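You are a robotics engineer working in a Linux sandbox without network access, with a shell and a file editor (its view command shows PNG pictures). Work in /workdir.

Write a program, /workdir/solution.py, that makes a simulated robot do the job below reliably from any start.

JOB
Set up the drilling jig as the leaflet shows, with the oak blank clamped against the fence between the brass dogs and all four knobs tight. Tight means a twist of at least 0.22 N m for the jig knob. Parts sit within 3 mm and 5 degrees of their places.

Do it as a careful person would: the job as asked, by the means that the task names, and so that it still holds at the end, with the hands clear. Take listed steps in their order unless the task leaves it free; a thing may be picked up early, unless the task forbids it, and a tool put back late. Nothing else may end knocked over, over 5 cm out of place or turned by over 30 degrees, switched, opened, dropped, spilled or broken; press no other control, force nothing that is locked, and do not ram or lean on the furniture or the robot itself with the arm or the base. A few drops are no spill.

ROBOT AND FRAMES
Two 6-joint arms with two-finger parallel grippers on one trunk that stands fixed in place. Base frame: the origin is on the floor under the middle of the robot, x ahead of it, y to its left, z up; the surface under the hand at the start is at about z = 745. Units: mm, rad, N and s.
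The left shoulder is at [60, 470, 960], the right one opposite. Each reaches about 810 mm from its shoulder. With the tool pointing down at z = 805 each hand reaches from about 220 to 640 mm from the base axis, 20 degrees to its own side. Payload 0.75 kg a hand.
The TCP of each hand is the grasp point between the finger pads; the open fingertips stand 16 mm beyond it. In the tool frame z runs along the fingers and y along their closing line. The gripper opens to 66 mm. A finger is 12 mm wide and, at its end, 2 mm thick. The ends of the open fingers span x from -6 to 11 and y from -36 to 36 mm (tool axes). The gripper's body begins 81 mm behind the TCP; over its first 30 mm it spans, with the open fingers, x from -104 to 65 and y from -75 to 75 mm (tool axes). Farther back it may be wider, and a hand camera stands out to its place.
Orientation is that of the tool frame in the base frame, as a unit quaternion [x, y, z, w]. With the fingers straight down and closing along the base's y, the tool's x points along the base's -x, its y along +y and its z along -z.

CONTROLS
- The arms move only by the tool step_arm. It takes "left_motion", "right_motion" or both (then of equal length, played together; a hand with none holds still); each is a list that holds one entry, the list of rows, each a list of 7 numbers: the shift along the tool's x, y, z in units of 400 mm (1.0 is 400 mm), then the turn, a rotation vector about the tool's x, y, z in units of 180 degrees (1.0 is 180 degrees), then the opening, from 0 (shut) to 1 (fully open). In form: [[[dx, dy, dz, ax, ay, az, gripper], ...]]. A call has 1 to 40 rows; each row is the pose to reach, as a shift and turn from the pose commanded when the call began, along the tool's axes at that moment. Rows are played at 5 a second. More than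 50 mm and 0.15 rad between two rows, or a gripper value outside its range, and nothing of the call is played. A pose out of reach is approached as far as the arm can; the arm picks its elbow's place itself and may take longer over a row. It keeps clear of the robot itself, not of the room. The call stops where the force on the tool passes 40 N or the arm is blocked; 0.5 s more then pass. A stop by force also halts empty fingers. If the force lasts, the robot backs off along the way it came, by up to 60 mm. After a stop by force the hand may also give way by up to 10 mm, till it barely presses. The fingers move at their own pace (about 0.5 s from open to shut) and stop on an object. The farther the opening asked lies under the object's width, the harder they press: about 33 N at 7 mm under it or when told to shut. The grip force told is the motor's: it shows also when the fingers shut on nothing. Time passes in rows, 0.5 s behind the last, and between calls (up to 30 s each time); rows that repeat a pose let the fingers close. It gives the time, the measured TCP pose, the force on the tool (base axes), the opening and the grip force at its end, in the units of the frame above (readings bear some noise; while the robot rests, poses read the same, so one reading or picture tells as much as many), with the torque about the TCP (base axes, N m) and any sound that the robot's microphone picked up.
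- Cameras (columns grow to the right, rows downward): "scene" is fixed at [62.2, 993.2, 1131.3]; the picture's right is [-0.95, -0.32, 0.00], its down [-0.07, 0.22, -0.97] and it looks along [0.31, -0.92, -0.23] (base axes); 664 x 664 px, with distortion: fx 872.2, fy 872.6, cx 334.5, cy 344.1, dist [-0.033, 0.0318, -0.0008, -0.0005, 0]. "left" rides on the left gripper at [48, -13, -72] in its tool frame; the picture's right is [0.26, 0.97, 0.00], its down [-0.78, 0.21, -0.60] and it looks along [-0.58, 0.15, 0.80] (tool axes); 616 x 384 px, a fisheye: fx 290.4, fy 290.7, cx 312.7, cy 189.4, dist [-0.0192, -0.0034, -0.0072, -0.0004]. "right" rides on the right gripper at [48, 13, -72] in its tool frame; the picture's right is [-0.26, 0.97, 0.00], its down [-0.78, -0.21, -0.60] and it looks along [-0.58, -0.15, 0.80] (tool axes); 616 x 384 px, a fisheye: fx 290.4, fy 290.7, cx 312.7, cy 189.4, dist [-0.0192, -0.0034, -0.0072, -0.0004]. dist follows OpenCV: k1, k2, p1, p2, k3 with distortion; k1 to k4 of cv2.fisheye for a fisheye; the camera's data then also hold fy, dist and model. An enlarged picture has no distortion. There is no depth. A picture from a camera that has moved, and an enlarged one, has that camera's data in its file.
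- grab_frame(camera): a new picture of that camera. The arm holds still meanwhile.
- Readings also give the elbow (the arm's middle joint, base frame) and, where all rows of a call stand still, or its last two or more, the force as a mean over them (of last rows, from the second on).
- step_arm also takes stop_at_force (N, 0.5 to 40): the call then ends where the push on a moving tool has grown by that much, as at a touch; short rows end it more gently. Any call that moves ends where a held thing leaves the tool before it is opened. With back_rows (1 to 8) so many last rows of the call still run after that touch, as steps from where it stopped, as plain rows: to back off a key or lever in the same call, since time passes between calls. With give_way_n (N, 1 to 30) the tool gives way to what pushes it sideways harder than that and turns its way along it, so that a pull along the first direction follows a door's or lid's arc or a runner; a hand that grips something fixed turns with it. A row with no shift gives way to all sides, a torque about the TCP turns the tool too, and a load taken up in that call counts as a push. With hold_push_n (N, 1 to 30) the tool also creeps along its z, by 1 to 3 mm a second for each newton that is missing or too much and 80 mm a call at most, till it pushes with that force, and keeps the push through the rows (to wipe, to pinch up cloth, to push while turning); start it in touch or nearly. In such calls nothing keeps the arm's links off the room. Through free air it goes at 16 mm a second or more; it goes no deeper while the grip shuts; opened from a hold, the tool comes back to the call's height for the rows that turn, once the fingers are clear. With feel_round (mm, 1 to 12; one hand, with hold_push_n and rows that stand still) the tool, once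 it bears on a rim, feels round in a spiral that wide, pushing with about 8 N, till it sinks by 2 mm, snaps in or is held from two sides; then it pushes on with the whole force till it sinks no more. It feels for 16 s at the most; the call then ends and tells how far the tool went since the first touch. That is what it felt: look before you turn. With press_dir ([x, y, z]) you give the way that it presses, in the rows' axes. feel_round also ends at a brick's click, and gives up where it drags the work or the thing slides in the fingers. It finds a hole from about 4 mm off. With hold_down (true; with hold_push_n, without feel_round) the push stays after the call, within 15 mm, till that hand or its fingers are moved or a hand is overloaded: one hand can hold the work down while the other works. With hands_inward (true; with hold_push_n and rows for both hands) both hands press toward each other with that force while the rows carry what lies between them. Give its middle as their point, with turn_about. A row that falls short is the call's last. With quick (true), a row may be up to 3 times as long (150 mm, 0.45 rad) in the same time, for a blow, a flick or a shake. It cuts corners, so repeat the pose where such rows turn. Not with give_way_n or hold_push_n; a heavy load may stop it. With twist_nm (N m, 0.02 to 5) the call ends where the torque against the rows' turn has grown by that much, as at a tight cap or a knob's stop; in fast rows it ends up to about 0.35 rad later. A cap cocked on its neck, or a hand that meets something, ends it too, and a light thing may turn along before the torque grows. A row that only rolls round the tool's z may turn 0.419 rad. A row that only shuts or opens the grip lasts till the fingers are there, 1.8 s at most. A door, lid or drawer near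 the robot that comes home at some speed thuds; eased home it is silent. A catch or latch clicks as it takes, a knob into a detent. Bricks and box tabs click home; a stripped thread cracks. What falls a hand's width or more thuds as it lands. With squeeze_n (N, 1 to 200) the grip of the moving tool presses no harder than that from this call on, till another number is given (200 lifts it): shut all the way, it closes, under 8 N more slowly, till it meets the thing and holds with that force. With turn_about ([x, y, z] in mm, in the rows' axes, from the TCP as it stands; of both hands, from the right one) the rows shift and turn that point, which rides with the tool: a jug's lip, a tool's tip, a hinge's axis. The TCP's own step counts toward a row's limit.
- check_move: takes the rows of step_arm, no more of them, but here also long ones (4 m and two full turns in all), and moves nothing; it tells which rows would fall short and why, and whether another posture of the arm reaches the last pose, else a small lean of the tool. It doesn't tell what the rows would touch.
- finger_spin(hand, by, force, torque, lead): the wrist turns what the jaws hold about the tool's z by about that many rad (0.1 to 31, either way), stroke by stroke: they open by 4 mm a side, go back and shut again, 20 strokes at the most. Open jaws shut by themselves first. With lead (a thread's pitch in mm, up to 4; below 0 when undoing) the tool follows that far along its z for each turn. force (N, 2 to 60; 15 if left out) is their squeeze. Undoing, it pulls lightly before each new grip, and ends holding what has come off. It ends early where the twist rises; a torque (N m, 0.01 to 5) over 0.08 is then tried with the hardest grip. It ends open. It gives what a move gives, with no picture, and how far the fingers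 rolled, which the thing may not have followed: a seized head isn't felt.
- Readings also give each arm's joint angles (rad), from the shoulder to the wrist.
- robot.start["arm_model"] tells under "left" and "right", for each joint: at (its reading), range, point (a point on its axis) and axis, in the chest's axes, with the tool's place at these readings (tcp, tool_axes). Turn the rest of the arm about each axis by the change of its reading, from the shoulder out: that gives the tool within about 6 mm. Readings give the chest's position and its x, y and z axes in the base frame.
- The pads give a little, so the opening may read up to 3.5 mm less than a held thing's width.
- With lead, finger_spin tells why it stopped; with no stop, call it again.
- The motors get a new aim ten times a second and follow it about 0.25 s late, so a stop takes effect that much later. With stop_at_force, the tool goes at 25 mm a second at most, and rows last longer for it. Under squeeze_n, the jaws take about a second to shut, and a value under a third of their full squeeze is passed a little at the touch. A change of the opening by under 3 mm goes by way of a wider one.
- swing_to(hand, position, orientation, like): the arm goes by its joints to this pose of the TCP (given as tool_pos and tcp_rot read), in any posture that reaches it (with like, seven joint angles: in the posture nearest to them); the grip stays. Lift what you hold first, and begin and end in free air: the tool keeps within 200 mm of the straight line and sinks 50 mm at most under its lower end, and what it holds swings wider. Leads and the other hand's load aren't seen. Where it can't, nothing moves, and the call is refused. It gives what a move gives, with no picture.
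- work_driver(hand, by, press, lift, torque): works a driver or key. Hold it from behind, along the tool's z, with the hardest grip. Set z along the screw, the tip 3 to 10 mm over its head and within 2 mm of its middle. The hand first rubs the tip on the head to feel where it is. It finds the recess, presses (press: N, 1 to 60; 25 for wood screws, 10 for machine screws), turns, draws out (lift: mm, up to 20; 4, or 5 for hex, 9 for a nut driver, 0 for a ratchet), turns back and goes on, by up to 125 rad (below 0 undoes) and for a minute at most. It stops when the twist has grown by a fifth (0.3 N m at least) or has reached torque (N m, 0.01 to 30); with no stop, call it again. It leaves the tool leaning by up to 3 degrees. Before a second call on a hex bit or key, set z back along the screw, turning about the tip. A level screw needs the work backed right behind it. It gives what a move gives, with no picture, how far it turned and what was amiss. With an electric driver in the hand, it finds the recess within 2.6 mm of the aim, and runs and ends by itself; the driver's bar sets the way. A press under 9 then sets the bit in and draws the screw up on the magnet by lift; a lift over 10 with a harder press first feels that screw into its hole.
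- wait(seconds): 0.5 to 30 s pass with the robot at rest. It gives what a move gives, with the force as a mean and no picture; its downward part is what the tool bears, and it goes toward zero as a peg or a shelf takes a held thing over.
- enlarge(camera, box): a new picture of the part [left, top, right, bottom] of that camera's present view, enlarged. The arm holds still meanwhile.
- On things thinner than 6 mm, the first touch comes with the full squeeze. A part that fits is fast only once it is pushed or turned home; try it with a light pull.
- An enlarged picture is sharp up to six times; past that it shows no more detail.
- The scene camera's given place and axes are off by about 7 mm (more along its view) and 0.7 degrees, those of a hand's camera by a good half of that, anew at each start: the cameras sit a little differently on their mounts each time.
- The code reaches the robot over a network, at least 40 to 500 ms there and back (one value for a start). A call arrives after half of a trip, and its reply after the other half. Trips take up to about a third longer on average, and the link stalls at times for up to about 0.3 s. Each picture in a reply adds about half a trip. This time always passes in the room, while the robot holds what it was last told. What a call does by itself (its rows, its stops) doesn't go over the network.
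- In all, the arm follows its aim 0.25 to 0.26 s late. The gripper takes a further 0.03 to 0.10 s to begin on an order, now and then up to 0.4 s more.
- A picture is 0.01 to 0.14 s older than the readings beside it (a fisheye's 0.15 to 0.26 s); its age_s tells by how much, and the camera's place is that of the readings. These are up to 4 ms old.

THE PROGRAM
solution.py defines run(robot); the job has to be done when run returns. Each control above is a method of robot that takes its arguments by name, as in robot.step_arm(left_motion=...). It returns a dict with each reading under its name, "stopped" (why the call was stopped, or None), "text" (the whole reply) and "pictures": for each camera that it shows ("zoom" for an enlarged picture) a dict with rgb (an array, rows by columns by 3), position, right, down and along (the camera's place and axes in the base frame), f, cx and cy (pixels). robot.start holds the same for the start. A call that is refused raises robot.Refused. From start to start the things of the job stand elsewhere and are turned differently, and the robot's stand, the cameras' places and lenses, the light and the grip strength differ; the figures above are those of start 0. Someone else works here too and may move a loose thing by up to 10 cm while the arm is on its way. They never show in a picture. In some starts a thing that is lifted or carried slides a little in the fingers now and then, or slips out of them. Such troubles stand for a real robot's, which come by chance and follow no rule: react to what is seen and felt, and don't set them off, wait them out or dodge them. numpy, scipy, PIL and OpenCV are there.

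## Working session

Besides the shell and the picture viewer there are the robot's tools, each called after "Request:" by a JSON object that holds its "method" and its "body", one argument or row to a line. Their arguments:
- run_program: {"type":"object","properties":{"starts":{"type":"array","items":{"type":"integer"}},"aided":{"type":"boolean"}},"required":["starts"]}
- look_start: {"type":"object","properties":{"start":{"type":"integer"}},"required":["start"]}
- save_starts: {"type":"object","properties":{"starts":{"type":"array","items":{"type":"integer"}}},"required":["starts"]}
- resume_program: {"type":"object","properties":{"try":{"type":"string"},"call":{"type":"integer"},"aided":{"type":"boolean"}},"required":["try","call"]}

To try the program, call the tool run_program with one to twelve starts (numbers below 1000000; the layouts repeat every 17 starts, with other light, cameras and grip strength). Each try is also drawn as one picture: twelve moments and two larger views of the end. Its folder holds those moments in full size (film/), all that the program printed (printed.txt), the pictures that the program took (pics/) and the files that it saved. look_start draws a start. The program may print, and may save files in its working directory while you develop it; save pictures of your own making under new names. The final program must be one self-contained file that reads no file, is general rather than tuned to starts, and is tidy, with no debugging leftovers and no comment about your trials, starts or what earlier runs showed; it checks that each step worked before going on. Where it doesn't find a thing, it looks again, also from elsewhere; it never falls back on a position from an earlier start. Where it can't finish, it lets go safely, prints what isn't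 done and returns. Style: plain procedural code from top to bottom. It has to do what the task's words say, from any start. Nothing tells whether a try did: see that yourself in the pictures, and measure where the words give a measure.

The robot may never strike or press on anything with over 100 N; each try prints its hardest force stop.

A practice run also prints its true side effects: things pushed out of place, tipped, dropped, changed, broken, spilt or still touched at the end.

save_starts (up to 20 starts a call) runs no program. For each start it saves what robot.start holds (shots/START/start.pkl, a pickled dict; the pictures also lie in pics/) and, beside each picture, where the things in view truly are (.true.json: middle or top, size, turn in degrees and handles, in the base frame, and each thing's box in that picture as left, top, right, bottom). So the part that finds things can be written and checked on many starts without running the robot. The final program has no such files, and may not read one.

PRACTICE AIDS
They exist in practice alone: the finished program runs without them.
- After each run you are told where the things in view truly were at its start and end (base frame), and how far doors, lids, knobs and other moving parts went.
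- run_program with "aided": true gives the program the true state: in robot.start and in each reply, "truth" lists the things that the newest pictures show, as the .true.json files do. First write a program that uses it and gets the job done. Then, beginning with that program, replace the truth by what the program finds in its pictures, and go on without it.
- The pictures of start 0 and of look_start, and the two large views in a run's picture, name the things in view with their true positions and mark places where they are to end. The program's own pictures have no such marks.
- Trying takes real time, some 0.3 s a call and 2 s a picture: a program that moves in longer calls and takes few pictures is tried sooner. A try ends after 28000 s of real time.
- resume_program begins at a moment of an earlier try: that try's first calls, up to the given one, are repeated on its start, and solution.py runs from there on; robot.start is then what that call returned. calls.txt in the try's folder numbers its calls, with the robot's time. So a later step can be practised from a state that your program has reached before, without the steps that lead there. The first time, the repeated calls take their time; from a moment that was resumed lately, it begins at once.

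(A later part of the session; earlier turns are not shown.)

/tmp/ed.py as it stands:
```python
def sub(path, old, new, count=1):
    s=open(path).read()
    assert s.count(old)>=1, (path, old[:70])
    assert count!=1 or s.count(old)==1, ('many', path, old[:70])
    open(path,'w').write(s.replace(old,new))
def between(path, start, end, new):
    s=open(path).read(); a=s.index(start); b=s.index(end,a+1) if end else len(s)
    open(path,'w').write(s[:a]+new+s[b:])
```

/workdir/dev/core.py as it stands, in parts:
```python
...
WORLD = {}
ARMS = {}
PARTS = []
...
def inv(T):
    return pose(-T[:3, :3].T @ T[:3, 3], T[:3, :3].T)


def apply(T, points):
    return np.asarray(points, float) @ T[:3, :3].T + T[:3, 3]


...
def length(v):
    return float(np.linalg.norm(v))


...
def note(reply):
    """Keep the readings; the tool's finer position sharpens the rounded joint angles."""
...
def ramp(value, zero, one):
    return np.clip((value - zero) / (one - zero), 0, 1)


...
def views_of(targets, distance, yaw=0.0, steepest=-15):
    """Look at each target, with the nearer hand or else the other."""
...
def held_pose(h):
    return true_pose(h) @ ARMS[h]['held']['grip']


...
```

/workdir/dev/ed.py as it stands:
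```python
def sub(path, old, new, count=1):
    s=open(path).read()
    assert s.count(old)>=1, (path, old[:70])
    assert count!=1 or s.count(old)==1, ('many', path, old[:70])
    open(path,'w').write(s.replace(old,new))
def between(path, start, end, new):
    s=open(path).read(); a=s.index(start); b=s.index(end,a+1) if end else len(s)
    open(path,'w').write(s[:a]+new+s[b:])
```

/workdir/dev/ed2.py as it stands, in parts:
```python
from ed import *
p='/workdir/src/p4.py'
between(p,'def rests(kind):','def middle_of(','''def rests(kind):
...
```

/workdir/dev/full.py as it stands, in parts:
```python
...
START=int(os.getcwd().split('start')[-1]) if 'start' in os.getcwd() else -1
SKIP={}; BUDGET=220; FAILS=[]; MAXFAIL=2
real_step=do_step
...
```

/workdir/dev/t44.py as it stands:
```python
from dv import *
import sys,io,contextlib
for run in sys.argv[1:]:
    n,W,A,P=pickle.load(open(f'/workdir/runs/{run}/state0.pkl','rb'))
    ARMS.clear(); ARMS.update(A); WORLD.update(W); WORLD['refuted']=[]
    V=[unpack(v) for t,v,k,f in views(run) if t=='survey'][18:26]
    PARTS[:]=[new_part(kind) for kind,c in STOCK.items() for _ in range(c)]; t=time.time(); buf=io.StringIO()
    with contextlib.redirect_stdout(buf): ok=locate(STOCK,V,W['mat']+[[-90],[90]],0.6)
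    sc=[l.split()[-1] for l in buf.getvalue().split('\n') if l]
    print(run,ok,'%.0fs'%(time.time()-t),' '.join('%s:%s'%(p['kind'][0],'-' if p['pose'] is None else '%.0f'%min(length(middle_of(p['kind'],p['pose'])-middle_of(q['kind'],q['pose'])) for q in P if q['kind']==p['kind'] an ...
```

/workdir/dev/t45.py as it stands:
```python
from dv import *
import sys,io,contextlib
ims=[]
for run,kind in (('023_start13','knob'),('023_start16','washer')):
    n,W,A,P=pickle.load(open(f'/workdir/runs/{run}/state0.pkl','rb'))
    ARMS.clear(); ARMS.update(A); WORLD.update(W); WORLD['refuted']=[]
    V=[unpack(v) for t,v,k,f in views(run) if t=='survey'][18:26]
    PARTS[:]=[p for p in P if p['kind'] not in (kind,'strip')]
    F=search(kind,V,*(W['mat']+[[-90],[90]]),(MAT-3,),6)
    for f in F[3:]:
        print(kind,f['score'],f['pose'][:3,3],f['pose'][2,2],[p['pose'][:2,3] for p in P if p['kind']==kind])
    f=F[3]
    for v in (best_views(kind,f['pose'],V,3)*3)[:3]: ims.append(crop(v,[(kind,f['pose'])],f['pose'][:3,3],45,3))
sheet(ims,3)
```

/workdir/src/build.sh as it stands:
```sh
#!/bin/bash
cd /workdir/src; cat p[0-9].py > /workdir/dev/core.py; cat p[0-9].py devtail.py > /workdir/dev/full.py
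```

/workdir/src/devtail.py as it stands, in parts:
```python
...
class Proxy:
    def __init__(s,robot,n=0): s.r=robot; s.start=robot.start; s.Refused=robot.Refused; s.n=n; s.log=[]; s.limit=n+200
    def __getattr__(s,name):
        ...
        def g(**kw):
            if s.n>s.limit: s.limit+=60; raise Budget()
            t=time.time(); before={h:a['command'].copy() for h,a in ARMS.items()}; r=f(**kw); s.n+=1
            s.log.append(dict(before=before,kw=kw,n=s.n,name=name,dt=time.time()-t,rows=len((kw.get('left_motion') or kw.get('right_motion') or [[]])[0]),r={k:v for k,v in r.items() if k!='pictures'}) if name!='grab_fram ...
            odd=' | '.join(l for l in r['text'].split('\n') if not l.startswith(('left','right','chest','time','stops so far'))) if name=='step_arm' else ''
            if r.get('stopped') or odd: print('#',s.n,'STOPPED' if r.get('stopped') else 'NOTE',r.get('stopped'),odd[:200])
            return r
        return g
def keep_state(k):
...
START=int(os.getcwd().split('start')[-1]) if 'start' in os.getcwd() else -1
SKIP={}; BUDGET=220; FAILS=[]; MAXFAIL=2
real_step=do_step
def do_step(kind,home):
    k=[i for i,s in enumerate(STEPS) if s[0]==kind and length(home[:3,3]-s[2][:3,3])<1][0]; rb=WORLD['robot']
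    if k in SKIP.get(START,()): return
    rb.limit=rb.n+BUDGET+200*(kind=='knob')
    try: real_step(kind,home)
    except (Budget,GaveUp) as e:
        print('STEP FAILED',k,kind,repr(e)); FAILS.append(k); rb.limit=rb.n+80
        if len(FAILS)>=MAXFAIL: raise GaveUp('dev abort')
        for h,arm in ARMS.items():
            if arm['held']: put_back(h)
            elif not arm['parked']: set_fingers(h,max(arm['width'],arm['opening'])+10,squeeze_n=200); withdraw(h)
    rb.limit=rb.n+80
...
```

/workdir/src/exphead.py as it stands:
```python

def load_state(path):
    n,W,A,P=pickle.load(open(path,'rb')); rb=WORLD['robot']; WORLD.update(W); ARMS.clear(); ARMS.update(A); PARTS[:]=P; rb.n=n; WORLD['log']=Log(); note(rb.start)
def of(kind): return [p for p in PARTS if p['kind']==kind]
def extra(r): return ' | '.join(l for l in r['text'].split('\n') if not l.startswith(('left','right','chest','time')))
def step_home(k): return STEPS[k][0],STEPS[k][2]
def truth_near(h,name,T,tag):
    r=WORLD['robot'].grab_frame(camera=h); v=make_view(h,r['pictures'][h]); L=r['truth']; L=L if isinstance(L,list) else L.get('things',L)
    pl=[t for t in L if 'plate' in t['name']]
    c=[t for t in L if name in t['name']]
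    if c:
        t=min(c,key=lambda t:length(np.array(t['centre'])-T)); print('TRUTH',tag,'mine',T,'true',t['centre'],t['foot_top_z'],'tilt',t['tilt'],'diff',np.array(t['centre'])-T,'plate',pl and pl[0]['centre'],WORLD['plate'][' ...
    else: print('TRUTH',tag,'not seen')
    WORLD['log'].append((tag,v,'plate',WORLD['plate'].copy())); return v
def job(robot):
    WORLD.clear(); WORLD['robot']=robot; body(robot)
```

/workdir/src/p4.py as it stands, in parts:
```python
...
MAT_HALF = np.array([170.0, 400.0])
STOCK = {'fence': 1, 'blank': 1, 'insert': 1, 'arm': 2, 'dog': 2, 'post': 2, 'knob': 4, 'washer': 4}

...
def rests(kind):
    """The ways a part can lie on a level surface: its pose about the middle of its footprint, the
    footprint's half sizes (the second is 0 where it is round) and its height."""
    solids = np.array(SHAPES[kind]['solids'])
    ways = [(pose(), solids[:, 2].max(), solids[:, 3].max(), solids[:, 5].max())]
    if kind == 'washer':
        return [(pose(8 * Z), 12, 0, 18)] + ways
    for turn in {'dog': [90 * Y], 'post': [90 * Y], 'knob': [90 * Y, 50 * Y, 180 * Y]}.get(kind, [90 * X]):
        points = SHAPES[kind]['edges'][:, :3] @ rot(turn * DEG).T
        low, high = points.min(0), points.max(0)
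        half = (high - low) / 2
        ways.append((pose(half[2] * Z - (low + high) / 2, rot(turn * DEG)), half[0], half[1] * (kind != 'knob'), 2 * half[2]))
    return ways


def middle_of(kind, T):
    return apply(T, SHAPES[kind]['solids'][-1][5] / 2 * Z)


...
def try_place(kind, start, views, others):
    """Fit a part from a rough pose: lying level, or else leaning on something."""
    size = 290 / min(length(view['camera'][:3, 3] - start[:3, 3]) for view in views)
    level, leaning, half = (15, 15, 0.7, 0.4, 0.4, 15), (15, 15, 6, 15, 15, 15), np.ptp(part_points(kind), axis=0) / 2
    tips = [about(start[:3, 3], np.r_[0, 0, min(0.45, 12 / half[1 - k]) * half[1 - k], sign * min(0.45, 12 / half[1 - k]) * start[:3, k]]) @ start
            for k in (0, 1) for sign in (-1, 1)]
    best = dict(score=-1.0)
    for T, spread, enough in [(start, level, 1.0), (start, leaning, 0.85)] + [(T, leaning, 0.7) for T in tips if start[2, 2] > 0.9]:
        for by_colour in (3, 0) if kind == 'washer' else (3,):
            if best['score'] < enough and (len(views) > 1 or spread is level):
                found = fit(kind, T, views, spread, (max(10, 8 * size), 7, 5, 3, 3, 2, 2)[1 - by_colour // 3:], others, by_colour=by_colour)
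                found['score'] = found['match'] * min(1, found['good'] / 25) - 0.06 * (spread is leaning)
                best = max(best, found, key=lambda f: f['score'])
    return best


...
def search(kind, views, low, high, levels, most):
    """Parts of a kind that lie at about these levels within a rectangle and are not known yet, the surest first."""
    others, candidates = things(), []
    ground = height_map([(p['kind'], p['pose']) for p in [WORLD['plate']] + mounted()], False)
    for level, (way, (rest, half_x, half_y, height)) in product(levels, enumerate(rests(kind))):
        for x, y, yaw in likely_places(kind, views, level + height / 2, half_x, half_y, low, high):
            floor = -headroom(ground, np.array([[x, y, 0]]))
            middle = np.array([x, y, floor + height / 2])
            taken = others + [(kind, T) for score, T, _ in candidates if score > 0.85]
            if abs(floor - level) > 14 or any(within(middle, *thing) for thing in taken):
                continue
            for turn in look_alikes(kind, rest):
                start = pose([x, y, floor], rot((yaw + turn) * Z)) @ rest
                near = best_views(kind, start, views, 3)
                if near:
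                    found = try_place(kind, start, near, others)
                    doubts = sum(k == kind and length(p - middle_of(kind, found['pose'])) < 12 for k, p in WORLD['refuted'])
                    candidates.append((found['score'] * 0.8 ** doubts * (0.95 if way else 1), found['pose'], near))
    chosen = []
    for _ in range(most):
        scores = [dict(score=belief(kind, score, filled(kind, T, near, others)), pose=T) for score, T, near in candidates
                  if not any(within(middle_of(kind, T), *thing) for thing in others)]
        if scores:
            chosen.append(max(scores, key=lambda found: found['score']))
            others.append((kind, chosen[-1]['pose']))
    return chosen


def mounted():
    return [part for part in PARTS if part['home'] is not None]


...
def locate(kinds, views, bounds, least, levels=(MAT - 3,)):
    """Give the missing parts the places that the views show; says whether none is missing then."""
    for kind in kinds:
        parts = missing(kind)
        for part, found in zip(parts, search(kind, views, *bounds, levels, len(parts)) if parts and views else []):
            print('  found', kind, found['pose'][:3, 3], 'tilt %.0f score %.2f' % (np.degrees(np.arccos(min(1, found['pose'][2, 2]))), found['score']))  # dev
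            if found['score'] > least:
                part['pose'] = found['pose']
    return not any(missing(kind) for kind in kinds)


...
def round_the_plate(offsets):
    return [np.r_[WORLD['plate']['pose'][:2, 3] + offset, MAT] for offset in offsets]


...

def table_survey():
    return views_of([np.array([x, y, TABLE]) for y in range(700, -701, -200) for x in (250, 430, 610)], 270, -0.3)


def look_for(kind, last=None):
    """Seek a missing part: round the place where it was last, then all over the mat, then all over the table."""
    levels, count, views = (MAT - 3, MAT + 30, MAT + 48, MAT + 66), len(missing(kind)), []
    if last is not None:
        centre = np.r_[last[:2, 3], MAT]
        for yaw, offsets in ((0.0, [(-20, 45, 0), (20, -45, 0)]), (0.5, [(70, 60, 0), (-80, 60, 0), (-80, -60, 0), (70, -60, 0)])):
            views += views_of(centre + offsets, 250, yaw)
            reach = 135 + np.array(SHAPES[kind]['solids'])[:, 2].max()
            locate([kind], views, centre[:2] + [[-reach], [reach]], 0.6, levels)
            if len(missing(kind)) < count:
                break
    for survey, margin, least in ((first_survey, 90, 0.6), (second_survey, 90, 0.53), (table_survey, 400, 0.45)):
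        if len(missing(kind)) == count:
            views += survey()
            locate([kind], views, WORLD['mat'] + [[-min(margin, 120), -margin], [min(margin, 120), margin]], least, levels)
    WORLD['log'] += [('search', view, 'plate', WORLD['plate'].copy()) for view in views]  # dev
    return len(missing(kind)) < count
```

View /workdir/v/a.png

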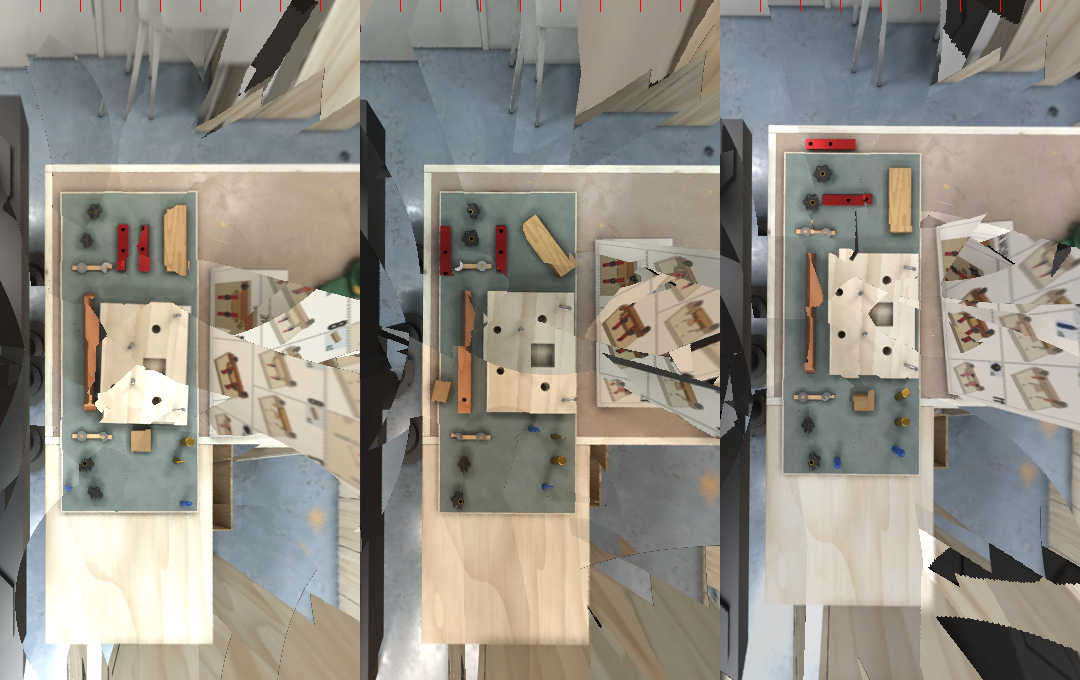

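```bash
cd /workdir/dev; cat > ed3.py <<'EOF'
from ed import *
p='/workdir/src/p4.py'
sub(p,'''    """Give the missing parts the places that the views show; says whether none is missing then."""
''','''    """Give the missing parts the places that the views show within the bounds; says whether none is missing then."""
    bounds = np.clip(bounds, *(WORLD['mat'] + TABLE_BEYOND))
''')
sub(p,"STOCK = {","TABLE_BEYOND = np.array([[-45.0, -75.0], [70.0, 340.0]])\nSTOCK = {")
between(p,"def table_survey():","def look_for(",'''def side_survey():
    return views_of(round_the_plate([(100, 470), (-30, 470), (-170, 470), (-170, 630), (-30, 630), (100, 630)]), 270, -0.3)


''')
sub(p,"(table_survey, 400, 0.45)","(side_survey, 400, 0.48)")
sub(p,"WORLD['mat'] + [[-min(margin, 120), -margin], [min(margin, 120), margin]]","WORLD['mat'] + [[-margin], [margin]]")
sub(p,"then all over the mat, then all over the table.","then all over the mat, then beside it.")
sub(p,"found['match'] * min(1, found['good'] / 25) - 0.06","found['match'] * min(1, found['good'] / 25, 0.4 + 2 * found['seen']) - 0.06")
EOF
python ed3.py; ../src/build.sh; sed -i "s/(('023_start13','knob'),('023_start16','washer'))/(('021_start9','washer'),)/; s/F\[3:\]/F/; s/f=F\[3\]/f=F[2]/" t45.py; python t45.py
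```

```text
washer 0.9803921568627451 [ 363.43 -380.29  764.11] 0.9999999946077139 [array([ 363.39, -380.32]), array([361.21,  40.09]), array([ 307.31, -380.35]), array([305.28,  39.69])]
washer 0.9305555555555556 [361.2   40.07 763.97] 0.9999999049109173 [array([ 363.39, -380.32]), array([361.21,  40.09]), array([ 307.31, -380.35]), array([305.28,  39.69])]
washer 0.8929999999999999 [ 663.6  -308.92  745.6 ] 0.8336707035689672 [array([ 363.39, -380.32]), array([361.21,  40.09]), array([ 307.31, -380.35]), array([305.28,  39.69])]
washer 0.7971428571428572 [ 677.35 -406.41  746.67] 0.8636478067792176 [array([ 363.39, -380.32]), array([361.21,  40.09]), array([ 307.31, -380.35]), array([305.28,  39.69])]
washer 0.40402941176470586 [ 184.68 -150.33  738.58] 0.8430048136700417 [array([ 363.39, -380.32]), array([361.21,  40.09]), array([ 307.31, -380.35]), array([305.28,  39.69])]
washer 0.3826229508196721 [ 186.95 -146.36  755.01] 0.7483211492211045 [array([ 363.39, -380.32]), array([361.21,  40.09]), array([ 307.31, -380.35]), array([305.28,  39.69])]
```

View /workdir/v/a.png

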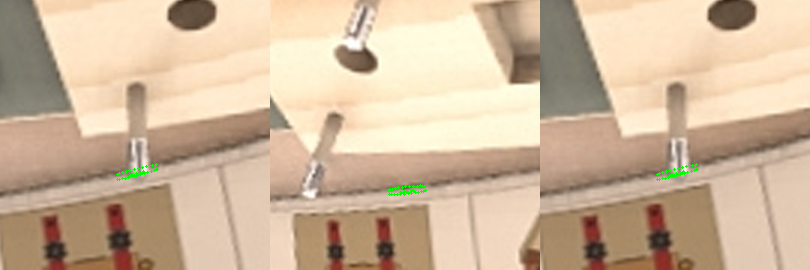

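```bash
cd /workdir/dev; cat > ed4.py <<'EOF'
from ed import *
p='/workdir/src/p4.py'
sub(p,'''                best = max(best, found, key=lambda f: f['score'])
''','''                if kind == 'washer':
                    eyes = apply(inv(found['pose']), [view['camera'][:3, 3] for view in views])
                    found['score'] *= ramp((eyes[:, 2] / np.linalg.norm(eyes, axis=1)).max(), 0.4, 0.65)
                best = max(best, found, key=lambda f: f['score'])
''')
p='/workdir/src/devtail.py'
sub(p,"            return r\n        return g","            s.truth=r.get('truth')\n            return r\n        return g")
sub(p,"r={k:v for k,v in r.items() if k!='pictures'}","r={k:v for k,v in r.items() if k not in('pictures','truth')}")
sub(p,"real_step=do_step\n",'''DROPPING=False; TIGHTEN=True; ARMED=[]; RNG=np.random.default_rng(START+1)
DROPS=[*RNG.choice([2,3,13,14],2,False),*RNG.choice([4,5,15,16],2,False),*RNG.choice([0,1,6,7,8,9,10,11,12],2,False)]
NAMES={'insert':'insert','fence':'fence','blank':'blank','dog':'dog','post':'post','arm':'clamp arm','washer':'washer','knob':'knob'}
real_look,real_send,real_approach,real_tighten,real_look_for=look,send,approach,tighten,look_for
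SEEN={}
def look(h):
    v=real_look(h); L=WORLD['robot'].truth
    if L:
        L=L if isinstance(L,list) else L.get('things',L); v['truth']=L
        for t in L: SEEN[t['name'],tuple(np.round(t['centre']))]=t
    return v
def look_for(kind,last=None):
    SEEN.clear(); t=time.time(); n=WORLD['robot'].n; ok=real_look_for(kind,last)
    known=[middle_of(kind,p['pose']) for p in PARTS if p['kind']==kind and p['pose'] is not None and (p['home'] is not None or not p['failed'])]
    print('LOOKED',kind,ok,'last',last is not None and last[:3,3],'calls',WORLD['robot'].n-n,'%.0fs'%(time.time()-t),'truth',[(np.round(t['centre']).tolist(),t.get('tilt')) for t in SEEN.values() if NAMES[kind] in t['name'] and 'strip' not in t['name'] and all(length(k-t['centre'])>12 for k in known)])
    return ok
def approach(plan,seat_of):
    if ARMED==['step']: ARMED[:]=['now']
    return real_approach(plan,seat_of)
def send(h,commands,openings=None,**o):
    if ARMED==['now'] and len(commands)>4 and ARMS[h]['held']:
        ARMED.clear(); k=int(RNG.integers(1,len(commands)-2)); part=ARMS[h]['held']
        real_send(h,commands[:k+2],[0]*k+[min(66,part['width']+6)]*2); print('DROPPED',part['kind'],held_pose(h)[:3,3],'in plate',apply(inv(WORLD['plate']['pose']),held_pose(h)[:3,3]))
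        return dict(real_send(h,[commands[k+1]]*4,0),stopped='dev drop')
    return real_send(h,commands,openings,**o)
def tighten(part,home): return real_tighten(part,home) if TIGHTEN else True
real_step=do_step
''')
sub(p,"    rb.limit=rb.n+BUDGET+200*(kind=='knob')\n","    rb.limit=rb.n+BUDGET+200*(kind=='knob' and TIGHTEN); ARMED[:]=['step']*(DROPPING and k in DROPS)\n")
sub(p,"s.limit=n+200","s.limit=n+200; s.truth=None")
p='/workdir/src/exphead.py'
sub(p,"note(rb.start)","note(rb.start)\n    for a in ARMS.values():\n        if a['doubt'].shape!=(12,12): a['doubt']=np.diag([2,4,3,2,2,2,1,2,2,1,1,1])**2/1e6")
EOF
python ed4.py; ../src/build.sh; python t44.py 023_start13 023_start16 021_start9; cat mock.py | head -50
```

```text
023_start13 True 22s f:0 b:0 i:0 a:0 a:0 d:0 d:0 p:0 p:0 k:0 k:0 k:0 k:0 w:0 w:0 w:0 w:0 .89 .97 .90 .12 .08 .10 .04 .02 .00 .95 .88 .81 .62 .98 .96 .95 .86
023_start16 True 18s f:0 b:0 i:0 a:0 a:0 d:0 d:0 p:0 p:0 k:0 k:0 k:0 k:0 w:0 w:0 w:0 w:0 .94 .93 .90 .15 .09 .09 .06 .01 .96 .92 .90 .88 .86 .98 .98 .95 .91
021_start9 False 16s f:0 b:0 i:0 a:0 a:0 d:0 d:0 p:0 p:0 k:0 k:0 k:0 k:0 w:0 w:0 w:281 w:- .92 .98 .93 .13 .13 .12 .08 .99 .90 .95 .93 .93 .87 .98 .93 .67 .58
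import sys,pickle,time,os,contextlib,io
import full as c; from full import *
class Mock:
    class Refused(Exception): pass
    def __init__(s,start): s.start=start; s.q={}; s.w={'left':66,'right':66}; s.t=0; s.cmd={}; s.rows=0
    def reply(s):
        r=dict(stopped=None,text='',time_s=s.t)
        for h in ARMS:
            q=s.q[h]; T=chain(h,q)
            r.update({h+'_joint angles':np.insert(q*SIGN[h],2,0),h+'_tool_pos':T[:3,3],h+'_tcp_rot':Rotation.from_matrix(T[:3,:3]).as_quat(),h+'_gripper_width':s.w[h],h+'_ft_force':[0,0,0],h+'_torque':[0,0,.5 if getattr(s,'left',1)<=0 else .05],h+'_finger_force':9})
        return r
    def step_arm(s,left_motion=None,right_motion=None,**kw):
        h='left' if left_motion else 'right'; rows=(left_motion or right_motion)[0]; assert 1<=len(rows)<=40
        last=pose()
        for row in rows:
            D=pose(np.array(row[:3])*400,rot(np.array(row[3:6])*np.pi)); d=gap(last,D); roll=length((inv(last)@D)[:2,2])<1e-6 and length(d[:3])<1e-3
            assert length(d[:3])<50 and length(d[3:])<(.419 if roll else .15),(d,roll); assert 0<=row[6]<=1; last=D
        f=sys._getframe(1)
        while f.f_code.co_name!='send': f=f.f_back
        q=f.f_locals['q']; assert np.all(q>LOW-.08) and np.all(q<HIGH+.08),q
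        s.q[h]=q-ARMS[h]['lag'][:,0]; s.t+=len(rows)*.2+.8; s.rows+=len(rows)
        names=[]
        while f: names.append(f); f=f.f_back
        N=[f.f_code.co_name for f in names]
        if 'start_thread' in N and 'shoulder' in N and 'find_way_in' not in N: s.q[h]=ARMS[h]['q']
        s.w[h]=rows[-1][6]*66
        if not s.w[h]: s.w[h]=35 if 'tighten' in N else ARMS[h]['held']['width']-1 if ARMS[h]['held'] else names[N.index('pick')].f_locals['width']-1 if 'pick' in N else 0
        if 'turn_knob' in N:
            L=names[N.index('turn_knob')].f_locals; a=min(L['start']-L['end'],s.left); s.left-=a; s.phase=L['start']-a if s.left>0 or a>0 else s.phase
            if s.left<=0 and 'twist_nm' in kw: return dict(s.reply(),stopped='twist')
        if 'start_thread' in N: s.left=37; s.phase=0
        return s.reply()
    def grab_frame(s,camera): s.t+=.5; return dict(s.reply(),pictures={camera:None})
    def swing_to(s,**kw): return s.reply()
def fake_fit(kind,start,views,*a,**k):
    f=sys._getframe(1); N=[]
    while f: N.append(f.f_code.co_name); f=f.f_back
    if 'see_knob' in N and kind=='knob':
        z=68 if start[0,3]>WORLD['plate']['pose'][0,3]+20 else 64
        start=pose([*start[:2,3],MAT+z+M.left/2/np.pi*1.25],rot(M.phase*Z))
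    return dict(pose=start,match=1,good=100,seen=1,covariance=np.eye(6))
c.fit=fake_fit; c.filled=lambda *a:1; c.make_view=lambda h,p:dict(tool=true_pose(h),still=True,hand=h,camera=true_pose(h)@pose([48,0,-73])); c.keep_state=lambda k:0; c.BUDGET=1000; c.learn_lag=lambda *a:0
for st in [int(a) for a in sys.argv[1:]]:
    n,W,A,P=pickle.load(open(f'det{st}.pkl','rb')); M=Mock(None); rb=Proxy(M); t0=time.time()
    def begin(robot):
        WORLD.clear(); WORLD.update(W,robot=robot,refuted=[]); ARMS.clear(); ARMS.update(A); PARTS[:]=[new_part(p['kind'],p['pose']) for p in P]
        for h,a in ARMS.items(): a['adrift']=False; a['lag'][:,1]=0; M.q[h]=a['q']
        robot.log.append(dict(r=M.reply()))
    c.begin=begin; c.get_bearings=lambda r:0
    with open(f'/tmp/mock{st}.txt','w') as f, contextlib.redirect_stdout(f): c.job(rb)
```

```bash
cd /workdir/dev; sed -i 's/f=F\[2\]/f=F[2]; print(W["mat"])/; s/\*(W\[.mat.\]+\[\[-90\],\[90\]\])/*(W["mat"]+[[-45,-75],[70,90]])/' t45.py; python t45.py | cut -c1-80; tail -5 mock.py; ls det*.pkl | wc -l
```

```text
washer 0.9803921568627451 [ 363.43 -380.29  764.11] 0.9999999952570086 [array([ 
washer 0.9305555555555556 [361.2   40.07 763.96] 0.999999901813953 [array([ 363.
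washer 0.6672727272727272 [633.24 -31.89 760.05] 0.9000919706254955 [array([ 363
washer 0.58128125 [638.05 -32.48 742.78] 0.9513826859722765 [array([ 363.39, -38
washer 0.4346666666666667 [ 660.25 -221.52  749.17] 0.9432215460664757 [array([ 
washer 0.4060194174757282 [ 658.32 -276.04  761.44] 0.7368643842740545 [array([ 
[[ 255.63 -569.75]
 [ 595.63  230.25]]
        robot.log.append(dict(r=M.reply()))
    c.begin=begin; c.get_bearings=lambda r:0
    with open(f'/tmp/mock{st}.txt','w') as f, contextlib.redirect_stdout(f): c.job(rb)
    L=open(f'/tmp/mock{st}.txt').read().split('\n')
    print(st,'cpu %.0f robot %.0f calls %d'%(time.time()-t0,M.t,rb.n),L[-2][:90],'| staged',[l.split()[1] for l in L if 'staged' in l],[' '.join(l.split()[1:6:2]) for l in L if l.startswith('tighten')],[l.split()[1:4:2] for l in L if l.startswith('  pushed')],[l[8:60] for l in L if l.startswith('  early') and 'inf' in l])
12
```

View /workdir/v/a.png

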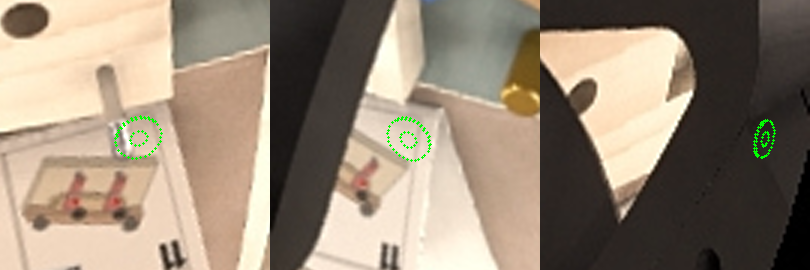

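```bash
cd /workdir/dev; python - <<'EOF'
from ed import *
p='/workdir/src/p4.py'
sub(p,"+ mounted()], False)","+ mounted()], leaflet=kind == 'washer')")
EOF
../src/build.sh; ls det*.pkl | tr '\n' ' '; (timeout 500 python mock.py 3 4 > /tmp/m1 2>&1 &); timeout 500 python mock.py 0 14; sleep 5; cat /tmp/m1; cd ..; sed 's/^DROPPING=False; TIGHTEN=True/DROPPING=True; TIGHTEN=False/; s/MAXFAIL=2/MAXFAIL=3/' dev/full.py > solution.py
```

```text
det0.pkl det10.pkl det11.pkl det12.pkl det14.pkl det15.pkl det16.pkl det3.pkl det4.pkl det6.pkl det7.pkl det8.pkl 0 cpu 21 robot 1293 calls 663 The jig is set up. | staged ['dog', 'dog', 'post', 'knob'] ['right 37 115', 'right 0 335', 'right 0 335', 'right 0 335'] [['right', '0']] []
14 cpu 15 robot 1289 calls 668 The jig is set up. | staged ['insert', 'dog', 'dog'] ['right 30 90', 'right 0 335', 'right 0 335', 'right 0 335'] [['right', '0']] []
3 cpu 23 robot 1300 calls 661 The jig is set up. | staged ['dog', 'dog', 'post'] ['right 30 105', 'right 0 340', 'right 0 335', 'right 0 335'] [['right', '0']] []
4 cpu 15 robot 1600 calls 768 The jig is set up. | staged ['insert', 'dog', 'arm'] ['left 45 90', 'right 15 125', 'right 30 110', 'right 0 335'] [['right', '15']] []
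```

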